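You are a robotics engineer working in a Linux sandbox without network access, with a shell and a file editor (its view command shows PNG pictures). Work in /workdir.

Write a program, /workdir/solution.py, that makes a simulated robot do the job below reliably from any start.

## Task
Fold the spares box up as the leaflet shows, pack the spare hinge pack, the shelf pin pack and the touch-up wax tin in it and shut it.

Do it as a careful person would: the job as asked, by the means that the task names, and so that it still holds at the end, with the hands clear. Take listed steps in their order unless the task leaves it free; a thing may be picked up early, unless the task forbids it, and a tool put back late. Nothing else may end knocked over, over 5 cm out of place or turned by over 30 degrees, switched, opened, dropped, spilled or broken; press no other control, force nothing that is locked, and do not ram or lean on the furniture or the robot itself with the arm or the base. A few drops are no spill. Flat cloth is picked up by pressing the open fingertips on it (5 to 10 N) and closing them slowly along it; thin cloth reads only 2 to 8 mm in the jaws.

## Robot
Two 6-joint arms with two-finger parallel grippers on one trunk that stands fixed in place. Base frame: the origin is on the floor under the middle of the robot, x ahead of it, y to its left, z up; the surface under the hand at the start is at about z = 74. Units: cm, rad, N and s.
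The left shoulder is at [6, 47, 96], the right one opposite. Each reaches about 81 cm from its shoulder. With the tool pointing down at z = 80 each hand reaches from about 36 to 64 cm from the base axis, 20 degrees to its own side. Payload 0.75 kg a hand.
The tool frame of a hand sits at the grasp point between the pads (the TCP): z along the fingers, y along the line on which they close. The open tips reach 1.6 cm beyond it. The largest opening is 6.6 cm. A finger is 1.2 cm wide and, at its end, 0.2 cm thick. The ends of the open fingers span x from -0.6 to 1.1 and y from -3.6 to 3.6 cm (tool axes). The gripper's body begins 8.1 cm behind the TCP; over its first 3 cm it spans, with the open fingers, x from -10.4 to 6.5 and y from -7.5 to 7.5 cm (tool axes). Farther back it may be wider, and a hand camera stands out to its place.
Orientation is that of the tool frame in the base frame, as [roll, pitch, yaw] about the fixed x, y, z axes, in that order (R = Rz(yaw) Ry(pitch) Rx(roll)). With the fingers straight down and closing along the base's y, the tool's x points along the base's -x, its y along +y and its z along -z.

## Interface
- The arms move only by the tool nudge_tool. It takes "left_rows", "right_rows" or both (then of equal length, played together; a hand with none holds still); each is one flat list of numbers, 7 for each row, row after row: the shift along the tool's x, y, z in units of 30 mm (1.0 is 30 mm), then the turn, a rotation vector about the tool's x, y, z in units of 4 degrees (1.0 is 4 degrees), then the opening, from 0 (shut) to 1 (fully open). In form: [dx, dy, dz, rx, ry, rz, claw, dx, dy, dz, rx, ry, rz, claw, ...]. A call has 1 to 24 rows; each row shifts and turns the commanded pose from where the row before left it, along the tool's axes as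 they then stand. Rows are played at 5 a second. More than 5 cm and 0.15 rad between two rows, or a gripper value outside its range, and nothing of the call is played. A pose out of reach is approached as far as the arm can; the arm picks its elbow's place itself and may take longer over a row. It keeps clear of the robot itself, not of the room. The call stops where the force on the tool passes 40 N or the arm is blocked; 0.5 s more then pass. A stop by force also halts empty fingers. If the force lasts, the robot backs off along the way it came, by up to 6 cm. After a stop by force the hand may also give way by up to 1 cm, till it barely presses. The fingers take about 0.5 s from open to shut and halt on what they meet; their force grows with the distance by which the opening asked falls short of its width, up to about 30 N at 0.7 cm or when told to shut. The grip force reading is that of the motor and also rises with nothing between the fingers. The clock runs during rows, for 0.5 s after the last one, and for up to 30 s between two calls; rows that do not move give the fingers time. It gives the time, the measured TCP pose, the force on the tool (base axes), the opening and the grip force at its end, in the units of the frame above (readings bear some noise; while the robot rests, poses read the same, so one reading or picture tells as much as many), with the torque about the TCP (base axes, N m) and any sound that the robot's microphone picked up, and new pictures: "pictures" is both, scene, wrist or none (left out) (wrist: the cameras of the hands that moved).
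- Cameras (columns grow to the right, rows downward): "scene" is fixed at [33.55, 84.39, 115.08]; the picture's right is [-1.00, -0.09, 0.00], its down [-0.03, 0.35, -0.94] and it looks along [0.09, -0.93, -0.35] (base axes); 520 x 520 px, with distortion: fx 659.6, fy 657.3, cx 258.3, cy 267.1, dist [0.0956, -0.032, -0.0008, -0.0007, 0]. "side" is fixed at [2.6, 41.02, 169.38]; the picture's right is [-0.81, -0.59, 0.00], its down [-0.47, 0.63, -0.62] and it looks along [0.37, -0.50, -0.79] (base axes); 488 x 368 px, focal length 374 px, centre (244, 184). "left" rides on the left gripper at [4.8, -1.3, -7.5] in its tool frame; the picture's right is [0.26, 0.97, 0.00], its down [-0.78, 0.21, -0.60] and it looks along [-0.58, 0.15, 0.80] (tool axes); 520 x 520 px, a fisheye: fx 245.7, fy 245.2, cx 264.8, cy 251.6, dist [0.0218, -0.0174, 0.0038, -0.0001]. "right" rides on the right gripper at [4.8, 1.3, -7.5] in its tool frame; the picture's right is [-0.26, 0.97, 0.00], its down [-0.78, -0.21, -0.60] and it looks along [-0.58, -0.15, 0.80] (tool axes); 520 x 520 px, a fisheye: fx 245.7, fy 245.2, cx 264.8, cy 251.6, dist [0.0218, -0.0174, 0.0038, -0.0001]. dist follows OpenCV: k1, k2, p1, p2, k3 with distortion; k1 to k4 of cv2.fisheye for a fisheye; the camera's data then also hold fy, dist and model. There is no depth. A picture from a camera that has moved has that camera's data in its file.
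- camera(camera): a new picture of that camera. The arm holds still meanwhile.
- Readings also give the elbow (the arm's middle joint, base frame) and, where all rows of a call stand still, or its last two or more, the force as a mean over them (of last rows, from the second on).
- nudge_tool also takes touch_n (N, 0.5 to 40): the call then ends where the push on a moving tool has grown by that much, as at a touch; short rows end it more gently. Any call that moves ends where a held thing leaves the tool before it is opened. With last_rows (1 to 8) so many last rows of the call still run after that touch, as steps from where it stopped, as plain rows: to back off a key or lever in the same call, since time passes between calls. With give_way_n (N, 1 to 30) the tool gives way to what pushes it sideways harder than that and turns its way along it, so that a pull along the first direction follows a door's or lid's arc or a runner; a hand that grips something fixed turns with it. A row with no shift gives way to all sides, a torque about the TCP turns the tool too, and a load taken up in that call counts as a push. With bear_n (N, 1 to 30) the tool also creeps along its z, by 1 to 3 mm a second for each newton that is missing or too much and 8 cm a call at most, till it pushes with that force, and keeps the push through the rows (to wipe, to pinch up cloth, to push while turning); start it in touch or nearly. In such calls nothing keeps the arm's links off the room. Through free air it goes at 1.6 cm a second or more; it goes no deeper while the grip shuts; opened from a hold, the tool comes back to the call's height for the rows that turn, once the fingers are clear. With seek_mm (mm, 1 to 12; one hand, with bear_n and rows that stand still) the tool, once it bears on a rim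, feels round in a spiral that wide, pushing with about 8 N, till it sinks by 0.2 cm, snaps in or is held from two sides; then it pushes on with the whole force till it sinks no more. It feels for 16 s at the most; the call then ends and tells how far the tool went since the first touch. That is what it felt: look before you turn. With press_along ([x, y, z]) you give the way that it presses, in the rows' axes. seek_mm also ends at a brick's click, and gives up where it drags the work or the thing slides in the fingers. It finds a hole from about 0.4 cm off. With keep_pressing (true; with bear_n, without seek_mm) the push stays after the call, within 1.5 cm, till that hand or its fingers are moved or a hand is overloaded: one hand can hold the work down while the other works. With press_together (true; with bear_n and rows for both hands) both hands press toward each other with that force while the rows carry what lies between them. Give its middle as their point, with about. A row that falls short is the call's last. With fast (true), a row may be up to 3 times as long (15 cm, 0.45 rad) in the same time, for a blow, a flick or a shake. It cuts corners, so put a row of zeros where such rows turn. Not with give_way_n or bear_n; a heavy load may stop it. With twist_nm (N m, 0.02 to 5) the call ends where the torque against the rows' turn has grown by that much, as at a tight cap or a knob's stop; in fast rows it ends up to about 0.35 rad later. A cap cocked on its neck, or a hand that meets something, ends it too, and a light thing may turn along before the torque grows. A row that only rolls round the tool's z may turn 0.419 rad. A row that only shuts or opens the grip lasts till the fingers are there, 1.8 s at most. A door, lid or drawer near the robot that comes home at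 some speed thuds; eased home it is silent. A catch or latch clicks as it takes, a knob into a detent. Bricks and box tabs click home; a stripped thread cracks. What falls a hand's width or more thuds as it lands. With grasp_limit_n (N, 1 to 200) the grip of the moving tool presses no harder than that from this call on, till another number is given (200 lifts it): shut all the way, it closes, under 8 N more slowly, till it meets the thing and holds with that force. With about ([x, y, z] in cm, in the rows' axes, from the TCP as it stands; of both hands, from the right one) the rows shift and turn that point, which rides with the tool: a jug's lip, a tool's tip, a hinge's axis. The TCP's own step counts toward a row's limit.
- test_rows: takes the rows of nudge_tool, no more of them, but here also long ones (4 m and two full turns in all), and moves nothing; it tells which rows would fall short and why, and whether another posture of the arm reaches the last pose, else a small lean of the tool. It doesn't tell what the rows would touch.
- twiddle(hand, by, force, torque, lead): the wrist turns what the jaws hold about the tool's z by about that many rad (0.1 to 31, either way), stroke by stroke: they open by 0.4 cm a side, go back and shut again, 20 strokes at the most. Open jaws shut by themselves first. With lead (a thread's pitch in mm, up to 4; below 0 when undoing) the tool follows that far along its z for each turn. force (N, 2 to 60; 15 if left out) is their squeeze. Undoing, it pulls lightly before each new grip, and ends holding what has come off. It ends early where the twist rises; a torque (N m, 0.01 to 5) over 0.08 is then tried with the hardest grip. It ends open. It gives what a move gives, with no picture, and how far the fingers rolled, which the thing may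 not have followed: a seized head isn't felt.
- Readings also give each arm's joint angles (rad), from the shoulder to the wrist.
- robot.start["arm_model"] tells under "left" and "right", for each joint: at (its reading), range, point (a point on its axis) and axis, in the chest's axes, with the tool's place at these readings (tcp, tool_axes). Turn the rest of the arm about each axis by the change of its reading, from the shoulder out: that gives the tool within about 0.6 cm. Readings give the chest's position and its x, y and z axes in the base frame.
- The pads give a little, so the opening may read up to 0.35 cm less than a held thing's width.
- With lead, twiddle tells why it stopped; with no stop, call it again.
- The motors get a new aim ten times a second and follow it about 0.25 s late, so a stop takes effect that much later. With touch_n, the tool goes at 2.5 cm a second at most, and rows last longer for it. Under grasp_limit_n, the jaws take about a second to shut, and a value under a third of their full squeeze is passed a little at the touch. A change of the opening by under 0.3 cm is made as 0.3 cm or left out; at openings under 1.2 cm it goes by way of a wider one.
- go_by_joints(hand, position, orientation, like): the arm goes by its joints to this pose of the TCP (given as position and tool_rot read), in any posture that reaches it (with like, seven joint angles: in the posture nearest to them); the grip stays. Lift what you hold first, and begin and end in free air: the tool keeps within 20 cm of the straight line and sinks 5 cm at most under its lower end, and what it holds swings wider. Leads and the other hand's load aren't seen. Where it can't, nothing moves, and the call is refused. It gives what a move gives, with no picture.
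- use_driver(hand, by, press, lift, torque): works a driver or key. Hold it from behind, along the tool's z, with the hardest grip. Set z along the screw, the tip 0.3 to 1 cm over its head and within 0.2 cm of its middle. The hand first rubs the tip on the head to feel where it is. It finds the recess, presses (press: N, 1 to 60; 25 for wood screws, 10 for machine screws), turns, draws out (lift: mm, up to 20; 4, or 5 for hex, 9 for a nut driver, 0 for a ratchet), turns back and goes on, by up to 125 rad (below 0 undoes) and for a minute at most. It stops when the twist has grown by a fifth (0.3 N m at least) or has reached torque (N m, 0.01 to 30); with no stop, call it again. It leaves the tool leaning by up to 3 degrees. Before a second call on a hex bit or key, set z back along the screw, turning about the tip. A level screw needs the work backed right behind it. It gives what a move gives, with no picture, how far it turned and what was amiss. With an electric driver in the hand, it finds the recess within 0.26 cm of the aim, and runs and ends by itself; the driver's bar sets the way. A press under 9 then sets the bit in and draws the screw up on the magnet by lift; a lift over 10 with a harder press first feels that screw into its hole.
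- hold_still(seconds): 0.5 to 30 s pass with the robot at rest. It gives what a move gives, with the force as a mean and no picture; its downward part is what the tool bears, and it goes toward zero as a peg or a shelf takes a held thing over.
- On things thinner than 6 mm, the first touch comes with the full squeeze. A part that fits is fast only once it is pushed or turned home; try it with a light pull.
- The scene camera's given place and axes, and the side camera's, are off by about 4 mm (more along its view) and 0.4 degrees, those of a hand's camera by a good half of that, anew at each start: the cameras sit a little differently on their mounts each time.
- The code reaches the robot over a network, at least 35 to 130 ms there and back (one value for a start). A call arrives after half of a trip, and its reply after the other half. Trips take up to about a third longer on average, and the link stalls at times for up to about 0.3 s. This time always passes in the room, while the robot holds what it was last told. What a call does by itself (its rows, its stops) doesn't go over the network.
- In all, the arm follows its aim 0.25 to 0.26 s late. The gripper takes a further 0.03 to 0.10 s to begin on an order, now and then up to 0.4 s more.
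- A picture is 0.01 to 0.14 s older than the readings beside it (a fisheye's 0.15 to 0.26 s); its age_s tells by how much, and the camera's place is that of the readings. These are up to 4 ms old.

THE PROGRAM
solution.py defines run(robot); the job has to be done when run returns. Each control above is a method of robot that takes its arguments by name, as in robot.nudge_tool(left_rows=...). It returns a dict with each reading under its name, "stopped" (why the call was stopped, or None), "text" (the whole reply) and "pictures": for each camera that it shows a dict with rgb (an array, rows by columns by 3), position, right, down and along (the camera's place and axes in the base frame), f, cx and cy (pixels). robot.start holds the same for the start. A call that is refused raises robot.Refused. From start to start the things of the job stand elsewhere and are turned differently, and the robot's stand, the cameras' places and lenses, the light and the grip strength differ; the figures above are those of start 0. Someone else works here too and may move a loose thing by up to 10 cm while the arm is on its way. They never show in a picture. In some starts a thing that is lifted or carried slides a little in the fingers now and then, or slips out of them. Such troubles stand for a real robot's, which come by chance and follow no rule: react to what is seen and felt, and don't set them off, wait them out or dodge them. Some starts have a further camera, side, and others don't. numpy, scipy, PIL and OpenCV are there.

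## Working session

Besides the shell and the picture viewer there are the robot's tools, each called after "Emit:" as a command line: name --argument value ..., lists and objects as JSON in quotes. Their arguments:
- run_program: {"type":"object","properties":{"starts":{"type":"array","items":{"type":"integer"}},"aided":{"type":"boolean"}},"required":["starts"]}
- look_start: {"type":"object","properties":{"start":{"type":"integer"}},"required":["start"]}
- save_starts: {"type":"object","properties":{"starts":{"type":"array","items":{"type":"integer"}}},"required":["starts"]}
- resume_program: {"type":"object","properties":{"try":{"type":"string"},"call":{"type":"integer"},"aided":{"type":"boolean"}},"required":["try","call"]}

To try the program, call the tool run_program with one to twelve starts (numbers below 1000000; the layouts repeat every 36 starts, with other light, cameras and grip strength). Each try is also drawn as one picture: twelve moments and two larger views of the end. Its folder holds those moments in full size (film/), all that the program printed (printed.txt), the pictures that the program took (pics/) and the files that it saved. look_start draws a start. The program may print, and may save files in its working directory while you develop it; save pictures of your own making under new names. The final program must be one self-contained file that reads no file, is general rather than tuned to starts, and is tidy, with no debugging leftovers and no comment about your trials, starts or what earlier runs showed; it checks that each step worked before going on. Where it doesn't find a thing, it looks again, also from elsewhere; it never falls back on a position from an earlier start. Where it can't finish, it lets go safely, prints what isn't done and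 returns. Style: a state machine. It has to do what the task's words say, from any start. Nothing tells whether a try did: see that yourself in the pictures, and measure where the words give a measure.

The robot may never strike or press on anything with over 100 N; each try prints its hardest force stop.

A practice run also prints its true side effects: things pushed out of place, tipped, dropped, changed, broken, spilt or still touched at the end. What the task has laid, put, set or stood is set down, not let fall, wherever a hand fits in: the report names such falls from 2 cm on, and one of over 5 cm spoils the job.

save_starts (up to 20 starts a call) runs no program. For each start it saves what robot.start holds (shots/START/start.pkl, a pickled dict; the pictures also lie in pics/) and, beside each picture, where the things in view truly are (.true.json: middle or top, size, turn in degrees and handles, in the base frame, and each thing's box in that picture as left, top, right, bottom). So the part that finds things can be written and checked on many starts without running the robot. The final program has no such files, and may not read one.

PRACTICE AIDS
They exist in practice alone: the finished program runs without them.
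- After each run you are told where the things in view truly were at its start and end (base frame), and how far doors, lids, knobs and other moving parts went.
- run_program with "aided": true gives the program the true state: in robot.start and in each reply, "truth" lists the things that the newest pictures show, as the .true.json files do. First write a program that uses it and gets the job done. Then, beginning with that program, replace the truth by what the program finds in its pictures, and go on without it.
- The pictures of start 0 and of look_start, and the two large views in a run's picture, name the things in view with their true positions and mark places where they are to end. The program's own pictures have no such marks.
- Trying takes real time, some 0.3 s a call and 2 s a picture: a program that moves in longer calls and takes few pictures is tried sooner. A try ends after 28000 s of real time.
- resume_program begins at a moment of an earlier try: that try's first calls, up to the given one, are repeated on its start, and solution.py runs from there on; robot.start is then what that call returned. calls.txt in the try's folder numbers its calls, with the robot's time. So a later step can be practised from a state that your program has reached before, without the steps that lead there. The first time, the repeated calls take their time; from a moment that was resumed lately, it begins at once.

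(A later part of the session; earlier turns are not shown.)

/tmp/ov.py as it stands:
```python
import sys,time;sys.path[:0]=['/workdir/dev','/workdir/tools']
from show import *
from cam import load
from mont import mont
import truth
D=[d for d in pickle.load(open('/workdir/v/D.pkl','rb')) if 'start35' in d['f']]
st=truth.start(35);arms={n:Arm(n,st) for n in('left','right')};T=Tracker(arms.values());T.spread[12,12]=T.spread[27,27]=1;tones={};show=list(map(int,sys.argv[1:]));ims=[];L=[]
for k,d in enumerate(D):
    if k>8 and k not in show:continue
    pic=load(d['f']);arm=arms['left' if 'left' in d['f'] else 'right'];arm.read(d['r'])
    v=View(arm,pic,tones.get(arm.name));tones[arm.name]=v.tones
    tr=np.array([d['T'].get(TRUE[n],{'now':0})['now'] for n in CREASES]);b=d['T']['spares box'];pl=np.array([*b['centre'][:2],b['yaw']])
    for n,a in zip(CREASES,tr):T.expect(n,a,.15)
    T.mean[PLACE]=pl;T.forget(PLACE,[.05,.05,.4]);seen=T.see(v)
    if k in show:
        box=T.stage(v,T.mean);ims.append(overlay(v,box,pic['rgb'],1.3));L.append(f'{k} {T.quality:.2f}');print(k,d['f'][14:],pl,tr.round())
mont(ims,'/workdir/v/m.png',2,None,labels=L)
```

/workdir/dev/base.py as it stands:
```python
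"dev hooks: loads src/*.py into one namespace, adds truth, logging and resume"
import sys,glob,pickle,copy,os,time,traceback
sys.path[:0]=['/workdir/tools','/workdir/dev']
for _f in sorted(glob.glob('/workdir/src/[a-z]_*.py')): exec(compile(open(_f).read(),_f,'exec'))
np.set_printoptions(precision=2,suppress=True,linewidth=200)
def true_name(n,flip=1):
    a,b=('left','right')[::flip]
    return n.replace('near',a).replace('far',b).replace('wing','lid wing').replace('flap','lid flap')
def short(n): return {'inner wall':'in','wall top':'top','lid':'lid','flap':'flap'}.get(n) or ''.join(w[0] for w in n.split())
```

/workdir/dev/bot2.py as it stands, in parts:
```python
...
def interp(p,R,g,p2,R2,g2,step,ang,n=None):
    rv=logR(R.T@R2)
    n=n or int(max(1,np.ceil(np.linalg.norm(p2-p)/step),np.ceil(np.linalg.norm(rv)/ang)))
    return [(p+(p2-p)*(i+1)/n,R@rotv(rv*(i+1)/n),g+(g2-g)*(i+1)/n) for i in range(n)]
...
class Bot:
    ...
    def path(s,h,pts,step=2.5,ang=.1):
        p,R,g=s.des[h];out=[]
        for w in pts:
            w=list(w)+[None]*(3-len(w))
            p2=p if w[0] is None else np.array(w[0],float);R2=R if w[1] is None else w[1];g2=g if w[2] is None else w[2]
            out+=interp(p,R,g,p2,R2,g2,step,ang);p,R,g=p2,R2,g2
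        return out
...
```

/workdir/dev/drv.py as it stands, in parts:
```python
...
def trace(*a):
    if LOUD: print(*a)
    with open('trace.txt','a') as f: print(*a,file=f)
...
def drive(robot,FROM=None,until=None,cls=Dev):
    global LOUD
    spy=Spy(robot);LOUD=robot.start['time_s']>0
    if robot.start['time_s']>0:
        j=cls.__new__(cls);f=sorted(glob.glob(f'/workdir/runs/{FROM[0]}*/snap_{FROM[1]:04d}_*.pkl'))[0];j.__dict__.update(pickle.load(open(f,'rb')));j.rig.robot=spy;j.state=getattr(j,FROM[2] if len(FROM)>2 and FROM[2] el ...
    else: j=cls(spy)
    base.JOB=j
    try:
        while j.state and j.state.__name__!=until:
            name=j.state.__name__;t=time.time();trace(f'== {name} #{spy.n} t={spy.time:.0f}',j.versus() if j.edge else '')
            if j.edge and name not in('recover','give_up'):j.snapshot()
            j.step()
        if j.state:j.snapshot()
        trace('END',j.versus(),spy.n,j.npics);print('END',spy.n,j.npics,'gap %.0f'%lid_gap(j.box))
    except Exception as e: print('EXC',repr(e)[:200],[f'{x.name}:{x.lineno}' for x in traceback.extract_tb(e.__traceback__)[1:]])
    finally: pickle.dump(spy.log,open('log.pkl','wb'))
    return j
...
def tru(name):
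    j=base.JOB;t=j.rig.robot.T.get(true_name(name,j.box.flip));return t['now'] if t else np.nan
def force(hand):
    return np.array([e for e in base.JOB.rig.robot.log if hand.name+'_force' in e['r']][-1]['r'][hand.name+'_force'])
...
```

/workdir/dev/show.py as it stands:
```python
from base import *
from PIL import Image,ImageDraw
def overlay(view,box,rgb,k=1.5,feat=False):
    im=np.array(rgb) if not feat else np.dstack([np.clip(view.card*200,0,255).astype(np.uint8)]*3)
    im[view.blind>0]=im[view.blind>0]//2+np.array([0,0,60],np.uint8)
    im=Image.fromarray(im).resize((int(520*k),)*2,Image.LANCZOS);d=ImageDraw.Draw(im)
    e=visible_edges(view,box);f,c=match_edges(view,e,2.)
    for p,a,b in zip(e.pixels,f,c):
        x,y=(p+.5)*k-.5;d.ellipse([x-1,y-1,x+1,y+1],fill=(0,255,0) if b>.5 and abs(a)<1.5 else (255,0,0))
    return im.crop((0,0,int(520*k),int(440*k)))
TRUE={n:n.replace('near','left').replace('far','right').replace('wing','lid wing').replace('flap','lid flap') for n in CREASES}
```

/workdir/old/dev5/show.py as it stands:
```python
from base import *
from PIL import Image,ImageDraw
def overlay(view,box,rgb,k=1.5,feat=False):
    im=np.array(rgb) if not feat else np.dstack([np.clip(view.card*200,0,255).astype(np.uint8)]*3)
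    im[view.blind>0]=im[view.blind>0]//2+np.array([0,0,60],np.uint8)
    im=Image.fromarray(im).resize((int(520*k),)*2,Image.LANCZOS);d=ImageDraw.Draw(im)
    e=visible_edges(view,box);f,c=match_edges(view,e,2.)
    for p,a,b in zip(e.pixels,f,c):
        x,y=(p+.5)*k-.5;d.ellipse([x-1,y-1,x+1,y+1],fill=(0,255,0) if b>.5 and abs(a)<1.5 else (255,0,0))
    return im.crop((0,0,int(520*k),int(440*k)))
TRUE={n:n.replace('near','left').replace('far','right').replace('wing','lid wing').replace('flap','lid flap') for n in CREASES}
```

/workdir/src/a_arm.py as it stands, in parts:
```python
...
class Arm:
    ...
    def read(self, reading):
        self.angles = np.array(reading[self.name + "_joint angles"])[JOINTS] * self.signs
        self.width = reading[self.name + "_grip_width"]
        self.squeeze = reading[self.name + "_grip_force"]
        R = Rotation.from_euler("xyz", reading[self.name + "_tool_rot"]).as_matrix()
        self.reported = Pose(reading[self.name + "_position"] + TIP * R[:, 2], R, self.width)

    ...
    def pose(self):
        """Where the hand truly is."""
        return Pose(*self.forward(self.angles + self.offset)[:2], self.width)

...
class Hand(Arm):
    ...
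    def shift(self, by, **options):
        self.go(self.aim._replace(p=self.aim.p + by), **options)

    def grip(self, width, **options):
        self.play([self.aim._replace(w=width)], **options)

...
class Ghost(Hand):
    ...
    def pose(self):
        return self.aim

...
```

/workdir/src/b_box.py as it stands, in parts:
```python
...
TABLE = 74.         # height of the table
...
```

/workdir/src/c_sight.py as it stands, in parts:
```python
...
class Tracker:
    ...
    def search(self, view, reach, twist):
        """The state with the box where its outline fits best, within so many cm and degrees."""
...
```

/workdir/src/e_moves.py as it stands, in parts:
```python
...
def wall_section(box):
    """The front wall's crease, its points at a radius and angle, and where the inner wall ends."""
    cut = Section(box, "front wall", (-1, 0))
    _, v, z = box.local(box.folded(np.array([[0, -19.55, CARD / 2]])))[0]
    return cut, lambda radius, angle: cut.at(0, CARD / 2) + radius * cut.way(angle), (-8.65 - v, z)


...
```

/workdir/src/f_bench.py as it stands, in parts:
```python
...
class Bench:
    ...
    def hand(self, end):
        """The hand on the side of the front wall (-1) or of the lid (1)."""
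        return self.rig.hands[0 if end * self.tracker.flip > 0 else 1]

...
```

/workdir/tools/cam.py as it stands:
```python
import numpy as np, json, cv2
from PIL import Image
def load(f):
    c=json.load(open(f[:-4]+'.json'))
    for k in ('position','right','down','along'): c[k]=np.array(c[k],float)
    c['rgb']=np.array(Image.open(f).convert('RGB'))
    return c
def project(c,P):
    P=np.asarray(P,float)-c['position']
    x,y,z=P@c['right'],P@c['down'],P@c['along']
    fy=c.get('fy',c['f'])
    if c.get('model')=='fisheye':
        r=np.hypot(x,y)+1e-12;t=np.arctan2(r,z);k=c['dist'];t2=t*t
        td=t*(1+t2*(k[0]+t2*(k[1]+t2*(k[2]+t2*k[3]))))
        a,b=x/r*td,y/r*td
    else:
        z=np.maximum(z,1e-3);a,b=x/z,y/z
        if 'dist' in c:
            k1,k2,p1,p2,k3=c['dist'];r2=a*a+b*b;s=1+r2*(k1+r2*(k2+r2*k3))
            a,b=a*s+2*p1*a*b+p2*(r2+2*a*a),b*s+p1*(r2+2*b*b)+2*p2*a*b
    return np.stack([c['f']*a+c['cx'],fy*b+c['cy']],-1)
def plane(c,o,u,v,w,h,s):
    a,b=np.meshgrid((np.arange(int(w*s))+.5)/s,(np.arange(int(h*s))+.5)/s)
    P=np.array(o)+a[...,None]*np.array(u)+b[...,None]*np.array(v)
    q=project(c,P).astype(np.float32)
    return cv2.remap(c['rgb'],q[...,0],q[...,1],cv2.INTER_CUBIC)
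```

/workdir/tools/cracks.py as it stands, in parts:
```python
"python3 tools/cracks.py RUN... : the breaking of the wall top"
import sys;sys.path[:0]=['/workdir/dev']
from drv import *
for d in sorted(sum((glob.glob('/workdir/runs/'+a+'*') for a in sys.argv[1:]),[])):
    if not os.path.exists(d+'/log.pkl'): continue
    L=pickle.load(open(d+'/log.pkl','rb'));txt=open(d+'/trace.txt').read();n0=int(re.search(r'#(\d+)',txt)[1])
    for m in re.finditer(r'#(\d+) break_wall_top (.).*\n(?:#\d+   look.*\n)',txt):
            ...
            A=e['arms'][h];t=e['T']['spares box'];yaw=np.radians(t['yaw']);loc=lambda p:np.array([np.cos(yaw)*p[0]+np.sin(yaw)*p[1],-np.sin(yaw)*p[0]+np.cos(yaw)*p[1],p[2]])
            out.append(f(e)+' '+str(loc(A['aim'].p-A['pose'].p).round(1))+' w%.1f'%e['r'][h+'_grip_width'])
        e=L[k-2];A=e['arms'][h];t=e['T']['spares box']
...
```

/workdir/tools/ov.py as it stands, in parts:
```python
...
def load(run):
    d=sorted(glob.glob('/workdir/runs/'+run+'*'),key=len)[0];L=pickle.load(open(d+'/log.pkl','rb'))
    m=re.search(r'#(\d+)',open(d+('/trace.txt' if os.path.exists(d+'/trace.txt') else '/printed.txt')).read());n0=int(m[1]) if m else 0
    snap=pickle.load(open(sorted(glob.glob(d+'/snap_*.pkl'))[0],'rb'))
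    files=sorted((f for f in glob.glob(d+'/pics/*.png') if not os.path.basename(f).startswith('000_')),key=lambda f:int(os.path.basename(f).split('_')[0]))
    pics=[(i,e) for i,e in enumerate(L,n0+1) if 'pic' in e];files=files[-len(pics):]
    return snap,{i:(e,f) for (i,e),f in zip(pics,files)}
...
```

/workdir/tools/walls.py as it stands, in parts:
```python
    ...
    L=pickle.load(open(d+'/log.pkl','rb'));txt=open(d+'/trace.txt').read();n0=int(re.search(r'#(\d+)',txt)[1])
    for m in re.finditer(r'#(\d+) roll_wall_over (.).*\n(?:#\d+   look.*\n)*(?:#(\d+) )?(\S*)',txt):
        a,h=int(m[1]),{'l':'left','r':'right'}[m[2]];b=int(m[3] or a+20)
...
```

```bash
cd /workdir; cat > tools/rolls.py <<'EOF'
"python3 tools/rolls.py RUN... : the steps of rolling the wall over"
import sys;sys.path[:0]=['/workdir/dev']
from drv import *
for d in sorted(sum((glob.glob('/workdir/runs/'+a+'*') for a in sys.argv[1:]),[])):
    if not os.path.exists(d+'/log.pkl'): continue
    L=pickle.load(open(d+'/log.pkl','rb'));txt=open(d+'/trace.txt').read();n0=int(re.search(r'#(\d+)',txt)[1])
    for m in list(re.finditer(r'#(\d+) roll_wall_over (.)',txt))[:1]:
        a,h=int(m[1]),{'l':'left','r':'right'}[m[2]]
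        f=lambda e:'/'.join('%.0f'%e['T'][n]['now'] for n in WALL[1:])
        ks=[k for k in range(a-n0,min(a-n0+25,len(L))) if 'arms' in L[k] and L[k]['arms'][h]['load'][2]<-1.5]
        if not ks: continue
        k=ks[0];out=[]
        for e in L[k+1:k+7]:
            A=e['arms'][h]
            out.append(f(e)+' z%.1f w%.1f %.0fN'%(A['pose'].p[2]-TABLE,e['r'][h+'_grip_width'],e['r'][h+'_grip_force']))
        print(d[14:].replace('_start','/'),' | '.join(out))
EOF
python3 tools/rolls.py 098 092 084 2>&1 | cut -c1-190; grep -n "def jaws\|class Section" -A22 src/b_box.py | head -60; sed -n 1,60p src/b_box.py
```

```text
084/37 97/44 z2.5 w3.3 1N | 97/53 z0.9 w3.4 3N | 93/68 z0.7 w2.5 16N | 81/86 z0.8 w2.0 20N | 70/110 z0.8 w0.8 24N | 70/109 z0.9 w2.5 0N
084/43 97/46 z2.5 w3.2 4N | 97/54 z0.6 w3.4 1N | 87/78 z0.5 w2.3 11N | 71/109 z0.5 w0.9 16N | 71/109 z0.5 w0.9 16N | 81/98 z0.6 w2.6 0N
084/55 98/42 z2.7 w3.3 2N | 97/55 z0.8 w3.3 1N | 96/64 z0.8 w2.6 19N | 74/98 z0.9 w1.6 21N | 71/109 z0.8 w0.8 15N | 70/109 z0.8 w2.5 0N
084/62 97/44 z2.6 w3.3 1N | 97/54 z1.1 w3.4 2N | 88/75 z0.9 w2.3 13N | 71/110 z1.0 w0.8 24N | 71/110 z1.0 w0.8 24N | 81/98 z1.0 w2.5 0N
084/69 97/46 z2.3 w3.4 0N | 98/54 z0.6 w3.3 3N | 86/78 z0.5 w2.3 11N | 71/110 z0.6 w0.8 29N | 71/110 z0.6 w0.8 28N | 70/109 z0.6 w2.5 0N
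092/49 97/46 z2.5 w3.3 4N | 97/56 z0.6 w3.2 3N | 86/79 z0.5 w2.2 12N | 71/109 z0.6 w0.8 24N | 71/109 z0.6 w0.8 24N | 70/109 z0.5 w2.5 0N
092/51 97/44 z2.6 w3.4 2N | 97/54 z0.8 w3.4 2N | 93/68 z0.6 w2.5 23N | 71/110 z0.8 w0.8 20N | 71/110 z0.7 w0.8 20N | 70/109 z0.7 w2.5 0N
092/54 87/58 z2.5 w3.2 2N | 92/62 z0.8 w3.2 2N | 88/75 z0.7 w2.4 11N | 71/109 z0.8 w0.8 25N | 71/109 z0.8 w0.8 24N | 70/109 z0.8 w2.5 0N
092/59 97/46 z2.5 w3.1 3N | 98/56 z1.0 w3.2 2N | 96/65 z1.0 w2.5 18N | 80/87 z1.0 w1.9 27N | 71/110 z1.1 w0.8 29N | 70/109 z1.1 w2.5 0N
092/60 97/43 z2.7 w3.4 1N | 97/54 z0.7 w3.4 3N | 90/73 z0.6 w2.4 14N | 74/98 z0.7 w1.6 24N | 71/109 z0.7 w0.8 28N | 70/109 z0.7 w2.5 0N
098/100 97/43 z2.6 w3.4 1N | 97/54 z0.8 w3.4 3N | 90/72 z0.8 w2.4 16N | 73/99 z0.9 w1.5 25N | 71/109 z1.0 w0.8 29N | 70/108 z0.9 w2.5 0N
098/101 97/44 z2.6 w3.3 2N | 97/55 z0.6 w3.4 2N | 87/77 z0.5 w2.3 10N | 71/110 z0.5 w0.8 27N | 71/110 z0.6 w0.8 26N | 70/108 z0.6 w2.5 0N
098/102 97/46 z2.3 w3.2 2N | 98/56 z0.7 w3.2 3N | 92/70 z0.6 w2.5 28N | 70/109 z0.6 w1.0 23N | 71/109 z0.7 w0.8 29N | 81/98 z0.7 w2.5 0N
098/103 97/50 z2.1 w3.1 2N | 97/57 z0.5 w3.2 2N | 93/69 z0.3 w2.5 18N | 79/89 z0.3 w1.9 17N | 71/109 z0.3 w0.8 20N | 70/109 z0.3 w2.5 0N
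098/104 97/44 z2.5 w3.4 1N | 97/57 z0.9 w3.2 2N | 94/67 z0.8 w2.5 18N | 71/109 z0.9 w0.8 24N | 71/109 z0.9 w0.8 23N | 70/109 z0.9 w2.5 0N
098/105 97/44 z2.8 w3.2 4N | 97/56 z1.1 w3.2 2N | 90/73 z1.1 w2.3 15N | 72/101 z1.1 w1.4 22N | 71/109 z1.2 w0.8 29N | 81/98 z1.1 w2.5 0N
098/106 97/44 z2.5 w3.5 1N | 95/50 z0.3 w3.7 13N | 71/81 z0.4 w3.1 30N | 47/111 z0.3 w2.5 30N | 43/117 z0.3 w2.4 27N | 38/122 z0.3 w2.2 29N
098/107 97/49 z2.1 w3.2 2N | 97/57 z0.5 w3.2 2N | 89/74 z0.4 w2.4 17N | 71/109 z0.5 w0.8 22N | 71/109 z0.4 w0.8 22N | 70/109 z0.5 w2.5 0N
098/96 96/39 z3.0 w3.5 1N | 98/55 z1.2 w3.2 2N | 94/67 z1.1 w2.4 20N | 83/83 z1.1 w1.9 26N | 74/98 z1.1 w1.5 28N | 71/109 z1.1 w0.8 33N
098/97 97/45 z2.4 w3.4 0N | 97/56 z0.6 w3.2 4N | 90/73 z0.5 w2.4 24N | 70/110 z0.6 w0.8 28N | 70/110 z0.5 w0.8 28N | 81/98 z0.5 w2.5 0N
098/98 97/44 z2.7 w3.3 2N | 97/55 z1.0 w3.3 2N | 92/69 z0.9 w2.4 19N | 71/109 z1.0 w0.8 29N | 71/109 z1.0 w0.8 28N | 70/109 z1.0 w2.5 0N
098/99 97/44 z2.6 w3.3 2N | 97/55 z0.7 w3.3 2N | 87/78 z0.5 w2.3 12N | 70/107 z0.7 w1.1 17N | 71/109 z0.7 w0.8 22N | 70/109 z0.7 w2.5 0N
155:class Section:
156-    """A crease seen end on: x runs out of the box and z up, from the table under the crease."""
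157-
158-    def __init__(self, box, name, camera, along=0.):
159-        panel = PANELS[name]
160-        self.out, self.camera = box.way(*panel.out), box.way(*camera)
161-        self.origin = box.at(*panel.crease[:2]) + along * self.camera
162-        line = panel.crease + along * np.array([*camera, 0]) + np.outer(span(0, 17, .05), panel.out)
163-        self.length = .05 * (SHAPE.label(line) == NAMES.index(name)).sum()
164-
165-    def way(self, angle):
166-        return self.out * cos(angle) + Z * sin(angle)
167-
168-    def at(self, x, z):
169-        return self.origin + self.out * x + Z * z
170-
171-    def hand(self, p, roll, w=0., finger=0):
172-        """A hand rolled inwards about the crease, with the middle (0), the inner (-1) or the
173-        outer (1) fingertip at p."""
174-        return Pose(p - finger * self.way(roll) * w / 2, axes(-self.way(roll + 90), self.camera), w)


# ---------------------------------------------------------------------------------- the box

TABLE = 74.         # height of the table
CARD = .28          # thickness of the card


def mirrored(half):
    return half + [(-u, v) for u, v in reversed(half)]


def blank():
    """Each panel of the flat blank: its parent, a point on its crease, its way out, its outline.

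    u runs across the blank, away from the robot, and v along it, towards the lid.
    """
    panels = {
        "base": (None, (0, 0), (0, 0), mirrored([(9.65, -8.65), (9.65, 8.65)])),
        "front wall": ("base", (0, -8.65), (0, -1), mirrored([(9.8, -8.65), (9.8, -13.98)])),
        "wall top": ("front wall", (0, -13.98), (0, -1), mirrored([(9.34, -13.98), (9.34, -14.65)])),
        "inner wall": ("wall top", (0, -14.65), (0, -1), mirrored(
            [(9.34, -14.65), (9.34, -19.6), (7.1, -19.6), (6.9, -19.9), (3.75, -19.9), (3.55, -19.6)])),
        "back wall": ("base", (0, 8.65), (0, 1), mirrored([(9.65, 8.65), (9.65, 13.95)])),
        "lid": ("back wall", (0, 13.95), (0, 1), mirrored([(9.2, 13.95), (9.2, 30.27)])),
        "flap": ("lid", (0, 30.27), (0, 1), mirrored([(8.83, 30.27), (7.66, 34.7)])),
    }
    side = np.array([(9.65, -8.32), (14.98, -8.32), (14.98, 8.32), (9.65, 8.32)])
    ear = np.array([(9.95, 8.32), (14.8, 8.32), (14.8, 12.3), (13.85, 14.3), (9.95, 14.3)])
    wing = np.array([(9.2, 14.6), (10, 14.75), (11, 15.4), (12, 16.5), (13, 18.2), (13.7, 19.7),
                     (13.7, 27.75), (9.2, 29.7)])
    for way, u in (("near", -1), ("far", 1)):
        panels[way + " side"] = "base", (9.65 * u, 0), (u, 0), side * (u, 1)
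        panels[way + " wing"] = "lid", (9.2 * u, 23.5), (u, 0), wing * (u, 1)
        for end, v in (("front", -1), ("back", 1)):
            panels[f"{way} {end} ear"] = way + " side", (9.65 * u, 8.32 * v), (0, v), ear * (u, v)
    return {name: Panel(parent, np.array([*crease, CARD / 2]), np.array([*out, 0.]),
                        np.array(outline, float))
            for name, (parent, crease, out, outline) in panels.items()}


Panel = namedtuple("Panel", "parent crease out outline")
PANELS = blank()
NAMES = list(PANELS)
CREASES = NAMES[1:]


def lineage(name):
    return [name] + lineage(PANELS[name].parent) if name else []


# MOVES[i, k]: whether panel k goes along when panel i is folded
MOVES = np.array([[folded in lineage(name) for name in NAMES] for folded in NAMES])


class Shape:
    """Which panel lies where on the flat blank, and points along the panels' edges."""

    def __init__(self):
        self.labels = np.full((1201, 801), -1, np.int16)
```

```bash
cd /workdir; cat tools/ov.py; python3 - <<'EOF'
import sys;sys.path[:0]=['/workdir/dev']
from drv import *
L=pickle.load(open('runs/098_start106/log.pkl','rb'))
print([(i+1,e['pic']['hand'][0]) for i,e in enumerate(L) if 'pic' in e and 495<i<670])
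EOF
```

```text
"python3 tools/ov.py RUN call... : refit logged pictures, draw overlays to v/ov.png"
import sys,json;sys.path[:0]=['/workdir/dev']
from drv import *
from show import overlay,Image
def load(run):
    d=sorted(glob.glob('/workdir/runs/'+run+'*'),key=len)[0];L=pickle.load(open(d+'/log.pkl','rb'))
    m=re.search(r'#(\d+)',open(d+('/trace.txt' if os.path.exists(d+'/trace.txt') else '/printed.txt')).read());n0=int(m[1]) if m else 0
    snap=pickle.load(open(sorted(glob.glob(d+'/snap_*.pkl'))[0],'rb'))
    files=sorted((f for f in glob.glob(d+'/pics/*.png') if not os.path.basename(f).startswith('000_')),key=lambda f:int(os.path.basename(f).split('_')[0]))
    pics=[(i,e) for i,e in enumerate(L,n0+1) if 'pic' in e];files=files[-len(pics):]
    return snap,{i:(e,f) for (i,e),f in zip(pics,files)}
def rebuild(snap,e,f):
    p=e['pic'];tr=snap['tracker'];tr.flip=p['flip'];tr.adopt(p['mean'].copy(),p['spread'].copy())
    arm=tr.arms[p['hand']=='right'];arm.angles=p['joints'];arm.width=p['width']
    pic=json.load(open(f[:-3]+'json'));pic['rgb']=np.array(Image.open(f).convert('RGB'));pic['position']=np.array(pic['position'])
    return tr,View(arm,pic,p['tones']),pic['rgb']
def versus(tr,e,names=None):
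    T=e['T'];b=tr.box;t=T['spares box']
    return ' '.join(f"{short(n)}={b[n]:.0f}({tr.doubt(n):.0f})/{T[true_name(n,b.flip)]['now']:.0f}" for n in CREASES if true_name(n,b.flip) in T and (abs(b[n]-T[true_name(n,b.flip)]['now'])>2.5 or tr.doubt(n)>3))+' e%.1f,%.1f,%.0f'%(b.place[0]-t['centre'][0],b.place[1]-t['centre'][1],(b.place[2]-t['yaw']+90)%180-90)
if __name__=='__main__':
    snap,P=load(sys.argv[1]);ims=[]
    if len(sys.argv)<3: print(list(P))
    for c in sys.argv[2:]:
        e,f=P[int(c)];tr,v,rgb=rebuild(snap,e,f);ok=tr.see(v,13);print(c,ok,'q%.2f'%tr.quality,versus(tr,e))
        ims.append(overlay(v,tr.stage(v,tr.mean),rgb,1.2 if len(sys.argv)<5 else .95))
    if ims:
        n=min(3,len(ims));w,h=ims[0].size;S=Image.new('RGB',(w*n,h*((len(ims)+n-1)//n)))
        for k,im in enumerate(ims):S.paste(im,(k%n*w,k//n*h))
        S.save('/workdir/v/ov.png')
[(498, 'r'), (501, 'r'), (504, 'r'), (507, 'r'), (510, 'r'), (518, 'l'), (522, 'r'), (526, 'r'), (529, 'r'), (532, 'r'), (539, 'l'), (543, 'l'), (546, 'l'), (549, 'l'), (552, 'l'), (559, 'r'), (562, 'r'), (572, 'r'), (575, 'r'), (578, 'r'), (612, 'l'), (615, 'l'), (618, 'l'), (621, 'l'), (624, 'l'), (627, 'l'), (631, 'l'), (634, 'l'), (642, 'r'), (645, 'r'), (648, 'r'), (651, 'r'), (654, 'r'), (662, 'l'), (665, 'l'), (668, 'l')]
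```

```bash
cd /workdir; python3 tools/ov.py 098_start106 526 612 615 618 621 668
```

```text
526 True q0.74 fw=22(6)/43 top=55(1)/18 in=25(12)/20 e0.3,-0.1,0
612 False q0.42 fw=26(20)/52 top=56(2)/44 in=23(20)/76 bw=0(0)/6 e0.5,2.4,3
615 False q0.41 fw=26(20)/52 top=56(2)/44 in=23(20)/76 bw=0(0)/6 e0.5,2.4,3
618 False q0.47 fw=26(20)/52 top=56(2)/44 in=23(20)/76 bw=0(0)/6 e0.5,2.4,3
621 True q0.62 fw=34(6)/52 top=56(2)/44 in=26(6)/76 bw=0(0)/6 e0.3,1.5,0
668 True q0.61 fw=34(5)/52 top=56(2)/44 in=25(5)/76 bw=1(0)/6 ffe=90(2)/87 e0.3,-0.0,-0
```

View /workdir/v/ov.png

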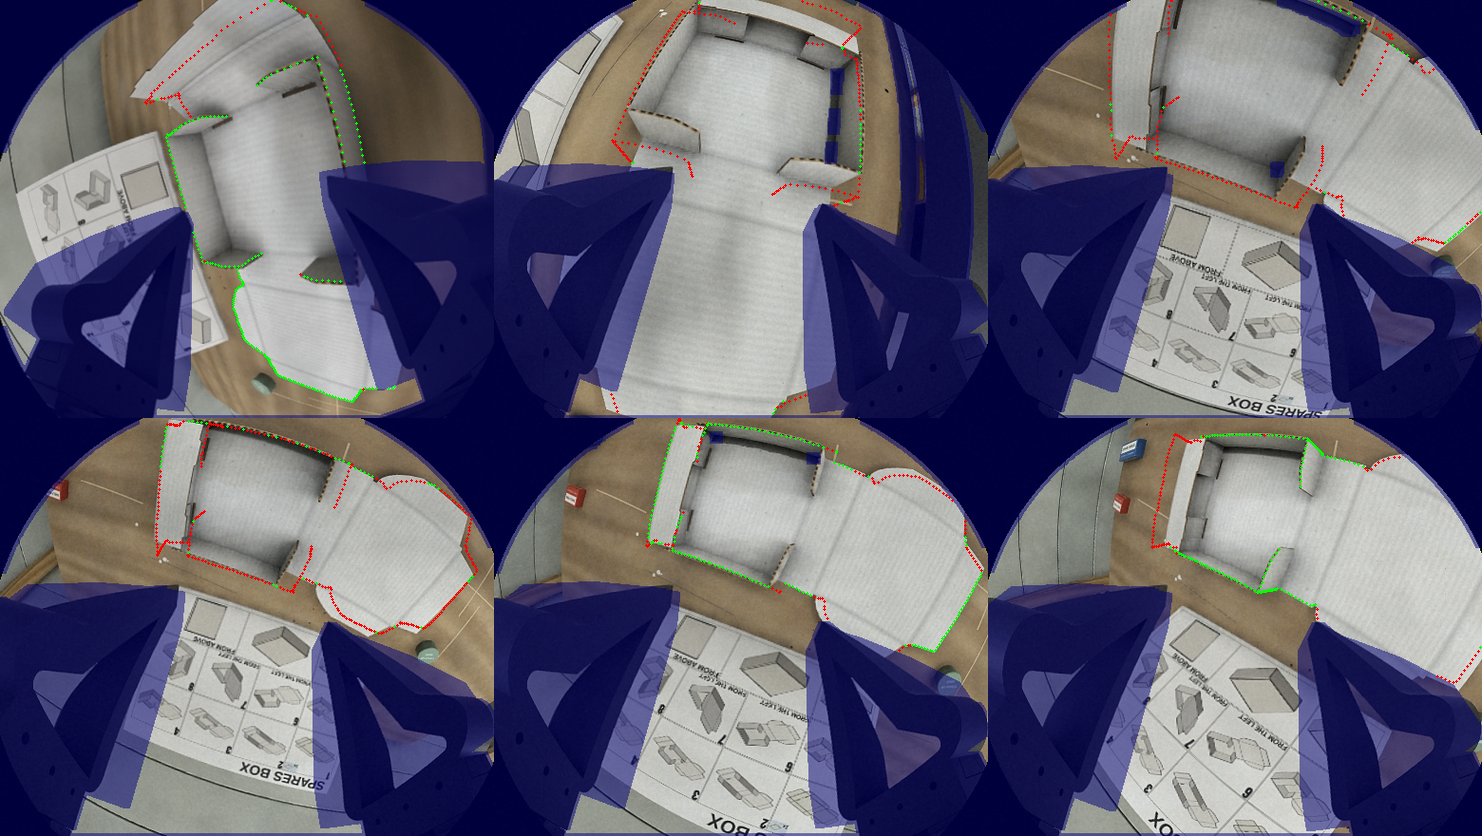

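```bash
cd /workdir; cat dev/base.py | head -40; ls runs/098_start106/ | tr '\n' ' '; sed -n 150,376p src/a_arm.py
```

```text
"dev hooks: loads src/*.py into one namespace, adds truth, logging and resume"
import sys,glob,pickle,copy,os,time,traceback
sys.path[:0]=['/workdir/tools','/workdir/dev']
for _f in sorted(glob.glob('/workdir/src/[a-z]_*.py')): exec(compile(open(_f).read(),_f,'exec'))
np.set_printoptions(precision=2,suppress=True,linewidth=200)
def true_name(n,flip=1):
    a,b=('left','right')[::flip]
    return n.replace('near',a).replace('far',b).replace('wing','lid wing').replace('flap','lid flap')
def short(n): return {'inner wall':'in','wall top':'top','lid':'lid','flap':'flap'}.get(n) or ''.join(w[0] for w in n.split())
calls.txt film film.png log.pkl pics printed.txt snap_0077_sides.pkl snap_0306_crease_inner_wall.pkl snap_0323_ears.pkl snap_0464_front_wall.pkl snap_0549_front_wall.pkl snap_0621_front_wall.pkl snap_0668_front_wall.pkl snap_0703_front_wall.pkl snap_0737_front_wall.pkl solution.py trace.txt         points = np.array([shoulder, shoulder, elbow, wrist, wrist, wrist])
        hinges = np.array([f[:, k] for f, k in zip(frames, (2, 1, 1, 2, 1, 2))])
        return wrist + frames[6][:, 2] * self.hand, frames[6], points, hinges

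    def inverse(self, pose, margin=.02):
        """Joint angles for a pose, elbow up, or None where it is out of reach."""
        x, y, z = pose.p - self.hand * pose.R[:, 2] - self.shoulder - self.stand
        reach = np.sqrt(x * x + y * y + z * z)
        if not 20 < reach < self.upper + self.fore - .3:
            return None
        slant = np.arctan2(np.hypot(x, y), z)
        excess = (self.upper ** 2 - self.fore ** 2) / reach
        upper = slant - np.arccos((reach + excess) / (2 * self.upper)) - self.crank
        fore = slant + np.arccos((reach - excess) / (2 * self.fore))
        waist = np.arctan2(y, x)
        R = (turn(Z * waist) @ turn(Y * fore)).T @ pose.R
        q = np.array([waist, upper, fore - upper, np.arctan2(R[1, 2], R[0, 2]),
                      np.arccos(np.clip(R[2, 2], -1, 1)), np.arctan2(R[2, 1], -R[2, 0])])
        read = (q - self.offset) * self.signs
        inside = (read > self.limits[:, 0] + margin) & (read < self.limits[:, 1] - margin)
        return q if inside.all() else None

    def solve(self, pose):
        q = self.inverse(pose)
        if q is None:
            raise Fault(f"the {self.name} hand can't reach {np.round(pose.p, 1)}")
        return q

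    def easing(self, pose):
        """The turn about the fingers that keeps the wrist's roll well off its stop at a pose."""
        q = self.inverse(pose, -.2)
        return np.eye(3) if q is None else turn((np.clip(q[5], -2.82, 2.82) - q[5]) * Z)

    def reckoned(self, pose):
        """Where the robot takes the hand to be at a pose; it always allows for open jaws."""
        q = self.inverse(pose)
        if q is None:
            return pose._replace(w=OPEN)
        tip, R = self.forward(q - self.offset)[:2]
        return Pose(tip - self.stand, R, OPEN)

    def sag(self, q, force):
        """How far the joints give under the arm's weight and a force that the hand exerts."""
        tip, R, points, hinges = self.forward(q)
        elbow, wrist = points[2], points[3]
        weights = ((1, .8, self.shoulder + .7 * (elbow - self.shoulder)),
                   (2, .32, elbow + (wrist - elbow) / 3),
                   (3, .41, wrist + (elbow - wrist) / 6),
                   (4, .12, wrist + 5 * R[:, 2]),
                   (5, .7, tip - 14.1 * R[:, 2] - R[:, 0]))
        moment = np.cross(tip - points, -force)
        for last, mass, centre in weights:
            moment[:last + 1] += np.cross(centre - points[:last + 1], -9.81 * mass * Z)
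        return SOFTNESS * (moment * hinges).sum(1) / 100

    def commands(self, path):
        """For each pose of the path, the command that brings the hand there."""
        angles = [self.solve(pose._replace(p=pose.p + self.trim)) for pose in path]
        result = []
        for k, (pose, q) in enumerate(zip(path, angles)):
            self.heading = np.clip(self.heading + (q - self.meant) / .002, -1, 1)
            self.meant = q
            force = self.borne + (self.load - self.borne) * min(1, (k + 1) / 3)
            asked = q - self.offset - self.sag(q, force) + STICTION * self.heading
            tip, R = self.forward(asked)[:2]
            result.append(Pose(tip - self.stand, R, pose.w))
        self.borne = self.load
        return result

    def rows(self, commands):
        """The commands as the flat list that nudge_tool takes."""
        numbers, last = [], self.command
        for pose in commands:
            shift = (pose.p - TIP * pose.R[:, 2]) - (last.p - TIP * last.R[:, 2])
            numbers += [*(last.R.T @ shift / 3), *(np.degrees(turn_of(last.R.T @ pose.R)) / 4),
                        np.clip(pose.w / OPEN, 0, 1)]
            last = pose
        return [float(n) for n in numbers]

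    def sweep(self, start, end):
        """A straight path on which the joints turn evenly."""
        first, last = self.inverse(start), self.solve(end)
        if first is None:
            first = self.angles + self.offset
        count = max(np.abs(last - first).max() / .08, np.linalg.norm(end.p - start.p) / 2.6, 1)
        path = []
        for t in span(0, 1, 1 / count):
            tip, R = self.forward(first + t * (last - first))[:2]
            pose = Pose(start.p + t * (end.p - start.p), R, start.w + t * (end.w - start.w))
            path.append(pose._replace(p=tip) if self.inverse(pose) is None else pose)
        return path


class Hand(Arm):
    """An arm on the rig, with the simple motions that the steps are made of."""

    def __init__(self, rig, name):
        super().__init__(name, rig.robot.start)
        self.rig = rig

    def anchor(self):
        """Sends the hand to where it is, short of full stretch, after which its commanded pose is known."""
        pose, reading = self.reported, self.rig.reading
        wrist = pose.p - self.hand * pose.R[:, 2] - self.shoulder
        pull = max(0, np.linalg.norm(wrist) - REACH - .5) * unit(wrist)
        self.rig.call("go_by_joints", hand=self.name, position=(reading[self.name + "_position"] - pull).tolist(),
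                      orientation=reading[self.name + "_tool_rot"], like=reading[self.name + "_joint angles"])
        self.command, self.aim = pose._replace(p=pose.p - pull), self.pose._replace(w=self.aim.w)

    def play(self, path, **options):
        self.rig.play({self: path}, **options)

    def go(self, *poses, step=2.5, angle=6., **options):
        self.play(glide(self.aim, poses, step, angle), **options)

    def shift(self, by, **options):
        self.go(self.aim._replace(p=self.aim.p + by), **options)

    def grip(self, width, **options):
        self.play([self.aim._replace(w=width)], **options)

    def bear(self, force):
        """Makes the hand exert this force where it is."""
        self.load = force
        self.play([self.aim] * 3, rest=0)

    def relax(self):
        self.load = self.trim = np.zeros(3)

    def settle(self, ways, within=.12, least=-.8):
        """Trims the aim till the hand is where it is meant to be, along the given ways."""
        ways = np.atleast_2d(ways)
        for _ in range(3):
            lag = np.clip(ways @ (self.aim.p - self.pose.p), least, .8)
            if np.linalg.norm(lag) < within:
                return
            self.trim = self.trim + lag @ ways
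            self.play([self.aim])

    def wait(self, seconds):
        if seconds:
            self.rig.call("hold_still", seconds=seconds)


class Ghost(Hand):
    """Stands in for a hand to find out through which poses a move would take it."""

    def __init__(self, hand):
        self.shoulder, self.easing = hand.shoulder, hand.easing
        self.poses, self.pushes = [], []    # the latter lie as far beyond as it takes to exert the load
        self.aim, self.load, self.width, self.squeeze = None, np.zeros(3), 5., 10.

    @property
    def pose(self):
        return self.aim

    def play(self, path, **options):
        self.poses += path
        self.pushes += [pose._replace(p=pose.p + self.load / 8) for pose in path]
        self.aim = path[-1]

    def go(self, *poses, **options):
        self.play(list(poses))

    def settle(self, ways, within=0, least=0):
        pass

    def wait(self, seconds):
        pass


class Rig:
    """Plays paths on the robot and keeps the arms' readings."""

    def __init__(self, robot):
        self.robot, self.reading = robot, robot.start
        self.hands = [Hand(self, name) for name in ("left", "right")]
        self.clicks = 0

    def call(self, control, **arguments):
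        try:
            reply = getattr(self.robot, control)(**arguments)
        except self.robot.Refused as refusal:
            raise Fault(str(refusal)) from refusal
        self.take(reply)
        return reply

    def take(self, reply):
        self.reading = reply
        for hand in self.hands:
            hand.read(reply)
        self.clicks += "".join(re.findall("heard:.*", reply["text"])).count("click")

    def play(self, paths, rest=1, carrying=False, **options):
        """Plays a path for each of one or both arms, then `rest` rows at their ends.

        Card that slides out of the jaws ends a call; unless `carrying`, the paths then go on.
        """
        arms, length = list(paths), max(map(len, paths.values())) + rest
        aims = subdivide([[arm.aim] + path + path[-1:] * (length - len(path))
                          for arm, path in paths.items()], 3, 6.7)
        for arm, path in zip(arms, aims):
            for pose in path:
                arm.solve(pose)
        tracks = subdivide([[arm.command] + arm.commands(path) for arm, path in zip(arms, aims)]
                           + [[arm.aim] + path for arm, path in zip(arms, aims)], 4.6, 8.3)
        commands, aims = dict(zip(arms, tracks)), dict(zip(arms, tracks[len(arms):]))
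        first = 0
        while first < len(tracks[0]):
            end = min(first + 24, len(tracks[0]))
            rows = {arm.name + "_rows": arm.rows(commands[arm][first:end]) for arm in arms}
            reply = self.call("nudge_tool", **rows, **options)
            for arm in arms:
                arm.command, arm.aim = commands[arm][end - 1], aims[arm][end - 1]
            trouble = reply["stopped"] or "out of reach" in reply["text"] and "a hand fell short"
            if trouble:
                slid = re.search(r"row (\d+).*left the tool", trouble)
                for arm in paths:
                    arm.command = arm.reported._replace(w=arm.aim.w)
                if slid and not carrying:
                    end = first + int(slid[1]) - 1
                else:
                    for arm in paths:
                        arm.aim = arm.pose._replace(w=arm.aim.w)
                        arm.load = arm.borne = arm.trim = np.zeros(3)
                    raise Fault(trouble)
            first = end
```

```bash
cd /workdir; cat > solution.py <<'EOF'
import sys;sys.path[:0]=['/workdir/dev']
from drv import *
import base
def st(tag,hand): print(tag,'/'.join('%.0f'%tru(n) for n in WALL),'bw%.0f'%tru('back wall'),'z%.1f w%.1f %.0fN'%(hand.pose.p[2]-TABLE,hand.width,hand.squeeze),force(hand).round())
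def roll_wall_over(box, hand):
    cut, arc, _ = wall_section(box)
    slowly = dict(step=.7, angle=4, rest=0, grasp_limit_n=200)
    real=not isinstance(hand,Ghost)
    def lead(angle):
        return cut.hand(arc(4.7, angle) + CARD / 2 * cut.way(angle - 90),
                        np.interp(angle, (30, 85), (-25, -40)), OPEN, 1)
    first = max(25, box["front wall"] - 15)
    hand.go(cut.hand(cut.at(7.2, 10), 0, OPEN, 1))
    hand.go(cut.hand(cut.at(7.2, 2.2), 0, OPEN, 1), cut.hand(cut.at(6, 1.8), -25, OPEN, 1), **slowly)
    hand.go(*map(lead, np.linspace(first, 88, 5)), **slowly)
    for x, z, roll, w, less, load in ((.2, 4.8, -40, 4.2, 0, 0), (.14, 4.8, -20, 3.8, 0, 0),
                                      (.14, 4.6, 0, 3.4, .1, 2), (.2, 2.5, 0, 3.3, 0, 2), (.2, .75, 0, 3.3, 0, 0),
                                      (.14, .75, 0, 2.4, .3, 0), (.14, .75, 0, 1, 1, 0)):
        hand.load = -load * Z
        hand.go(cut.hand(cut.at(x, z), roll, w, 1)._replace(w=w - less), **slowly)
        if real and z<3: st('step',hand)
    hand.grip(0, rest=3)
    if real:
        st('shut',hand)
        for x,z,w,less in ((.3,.75,4.6,0),(.3,3,4.6,0),(.2,3,2.8,0),(.2,1.8,2.8,0),(.14,1.8,2,.3),(.14,1.8,1,1)):
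            hand.go(cut.hand(cut.at(x, z), 0, w, 1)._replace(w=w - less), **{**slowly,'rest':1});st('again',hand)
    thickness = hand.width
    hand.grip(max(2.5, thickness + .8))
    hand.shift(8 * Z, step=1., rest=0)
    if real: st('out',hand)
    return thickness
base.roll_wall_over=roll_wall_over
def run(robot):
    drive(robot,('098_start106',549,''),'back_wall')
EOF
```

```text
(no output)
```

Emit:
resume_program --try "098_start106" --call 549 --aided true

```text
start 106: the program ran to its end; ended at 1363 s after 120 calls; force stops 1, the hardest at 40 N; side effects: none; picture: runs/099_start106/film.png
truly, at the start (base frame, cm): spares box middle [39.0, 7.9, 74.1], turned 25.0 degrees; spare hinge pack middle [36.0, -34.0, 75.2], turned 92.0 degrees; spares box inside top [38.9, 8.0, 74.3], turned 25.0 degrees; shelf pin pack middle [45.8, -21.3, 75.1], turned -100.0 degrees; touch-up wax tin middle [48.8, 35.1, 75.2], turned -59.0 degrees; spares box back wall middle [34.2, 18.1, 74.1], turned to -0.0 degrees (shut 90.0, open 0.0); spares box right back ear middle [45.4, 23.2, 74.1], turned to 0.0 degrees (shut 90.0, open 0.0); spares box lid middle [29.7, 27.9, 74.1], turned to 0.0 degrees (shut 90.0, open 0.0); spares box right side middle [50.1, 13.0, 74.1], turned to 0.0 degrees (shut 90.0, open 0.0); spares box right lid wing middle [39.7, 33.0, 74.1], turned to 0.0 degrees (shut 90.0, open 0.0); spares box left back ear middle [23.1, 12.9, 74.1], turned to 0.0 degrees (shut 90.0, open 0.0); spares box left front ear middle [32.5, -7.5, 74.1], turned to -0.0 degrees (shut 90.0, open 0.0); spares box left side middle [27.8, 2.7, 74.1], turned to 0.0 degrees (shut 90.0, open 0.0); spares box left lid wing middle [19.3, 23.5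, 74.1], turned to 0.0 degrees (shut 90.0, open 0.0); spares box front wall middle [43.7, -2.4, 74.1], turned to -0.0 degrees (shut 90.0, open 0.0); spares box wall top middle [45.0, -5.1, 74.1], turned to -0.0 degrees (shut 90.0, open 0.0)
truly, at the end (base frame, cm): spares box middle [39.7, -4.5, 74.1], turned 4.0 degrees; spare hinge pack middle [29.5, -47.9, 75.2], turned 95.0 degrees; spares box inside top [39.6, -4.3, 74.3], turned 4.0 degrees; shelf pin pack middle [44.3, -48.1, 75.1], turned -100.0 degrees; touch-up wax tin middle [48.8, 35.1, 75.2], turned -59.0 degrees; spares box left side middle [30.0, -5.2, 76.8], turned to 88.8 degrees (shut 90.0, open 0.0); spares box left back ear middle [32.3, 3.6, 76.9], turned to 85.2 degrees (shut 90.0, open 0.0); spares box left front ear middle [33.5, -13.3, 76.9], turned to 89.6 degrees (shut 90.0, open 0.0); spares box wall top middle [40.3, -12.8, 79.5], turned to 79.9 degrees (shut 90.0, open 0.0); spares box back wall middle [38.8, 6.8, 74.2], turned to 0.0 degrees (shut 90.0, open 0.0); spares box inner wall middle [40.3, -12.4, 77.0], turned to 99.2 degrees (shut 90.0, open 0.0); spares box front wall middle [40.3, -13.1, 76.8], turned to 89.6 degrees (shut 90.0, open 0.0); spares box right back ear middle [45.8, 4.5, 76.9], turned to 85.8 degrees (shut 90.0, open 0.0); spares box right side middle [49.3, -3.8, 76.8], turned to 88.8 degrees (shut 90.0, open 0.0); spares box right front ear middle [47.0, -12.3, 76.9], turned to 89.6 degrees (shut 90.0, open 0.0); spares box left lid wing middle [26.8, 17.1, 74.2], turned to 0.2 degrees (shut 90.0, open 0.0)
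truly, parts that move: spares box back wall turns from 90 (shut) to 0 (open) degrees: -0 at the start, -0.3 to 1.9 on the way, 0 at the end; spares box right back ear turns from 90 (shut) to 0 (open) degrees: 0 at the start, -27.9 to 144.9 on the way, 85.8 at the end; spares box lid turns from 90 (shut) to 0 (open) degrees: 0 at the start, -0.3 to 0.2 on the way, -0 at the end; spares box right side turns from 90 (shut) to 0 (open) degrees: 0 at the start, 0 to 146.8 on the way, 88.8 at the end; spares box right lid wing turns from 90 (shut) to 0 (open) degrees: 0 at the start, 0 to 0.2 on the way, 0.1 at the end; spares box left back ear turns from 90 (shut) to 0 (open) degrees: 0 at the start, -42.1 to 143.7 on the way, 85.2 at the end; spares box left front ear turns from 90 (shut) to 0 (open) degrees: -0 at the start, -42.1 to 146.7 on the way, 89.6 at the end; spares box left side turns from 90 (shut) to 0 (open) degrees: 0 at the start, 0 to 150.1 on the way, 88.8 at the end
== front_wall #549 t=1139 fw=18/43 top=54/18 in=4/20 ns=90/90 nfe=89/88 nbe=86/86 fs=88/88 ffe=90/89 fbe=87/86 @39.7,-4.6,3 e0.3,-0.1,0
#549 press l
#556 break_wall_top r
#562   look r 1p q0.68 top=54/18 @39.7,-4.6,3 e0.3,-0.1,0
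#575   look r 2p q0.87 fw=24/25 in=25/17 @39.8,-4.5,4 e0.3,-0.0,1
#575 roll_wall_over r
step 89/97/46 bw0 z2.4 w3.3 0N [1. 0. 6.]
step 89/97/55 bw0 z0.6 w3.4 2N [-2. -1.  6.]
step 89/89/74 bw0 z0.4 w2.4 16N [12. 12. -6.]
step 90/70/110 bw0 z0.5 w0.8 28N [11. 10. -6.]
shut 90/70/110 bw0 z0.5 w0.8 29N [10. 10. -7.]
again 90/70/109 bw0 z0.5 w4.5 0N [ -8. -10.   2.]
again 90/70/109 bw0 z2.6 w4.5 0N [ 1.  1. -8.]
again 88/74/78 bw0 z2.8 w2.6 1N [12. 12. -6.]
again 88/78/79 bw0 z1.5 w2.9 0N [-1. -0.  4.]
again 89/80/88 bw0 z1.5 w1.8 9N [11. 11. -4.]
again 90/70/110 bw0 z1.6 w0.8 21N [12. 11. -5.]
out 90/70/109 bw0 z9.4 w2.5 0N [ 0.  0. -7.]
#597 lock_wall r
#603 FAULT stopped in row 5 (right hand): the force on the tool passed its limit at 40 N (the readings are from after the stop); the commanded pose is now the me ['front_wall:249', 'perform:44', 'perform:225', 'lock_wall:236', 'play:260', 'play:375']
front_wall: stopped in row 5 (right hand): the force on the tool passed its limit at 40 N (the readings are from after the stop); the commanded pose is now the measured one
== recover #603 t=1235 fw=91/90 top=80/70 in=100/110 ns=90/88 nfe=90/90 nbe=86/85 fs=89/88 ffe=90/90 fbe=87/86 @39.9,-4.5,4 e0.3,0.1,0
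#613   look l 1p q0.81 top=80/70 @39.8,-4.7,4 e0.2,-0.1,0
#643   look r 8p q0.76 top=80/70 in=100/108 @39.8,-4.6,4 e0.2,-0.0,0
== front_wall #643 t=1316 fw=91/90? top=80/70 in=100/108 ns=89/88 nfe=90/90? nbe=85/85 fs=89/88 ffe=90/90? fbe=86/86 @39.8,-4.6,4 e0.2,-0.0,0
#643 press l
#650 lock_wall r
#669   look r 2p q0.82 fw=90/90 @39.9,-4.5,5 e0.2,0.0,1
END fw=90/90 top=80/80 in=100/99 ns=89/89 nfe=90/90 nbe=85/85 fs=89/89 ffe=90/90 fbe=86/86 @39.9,-4.5,5 e0.2,0.0,1 669 117
END 669 117 gap 180
```

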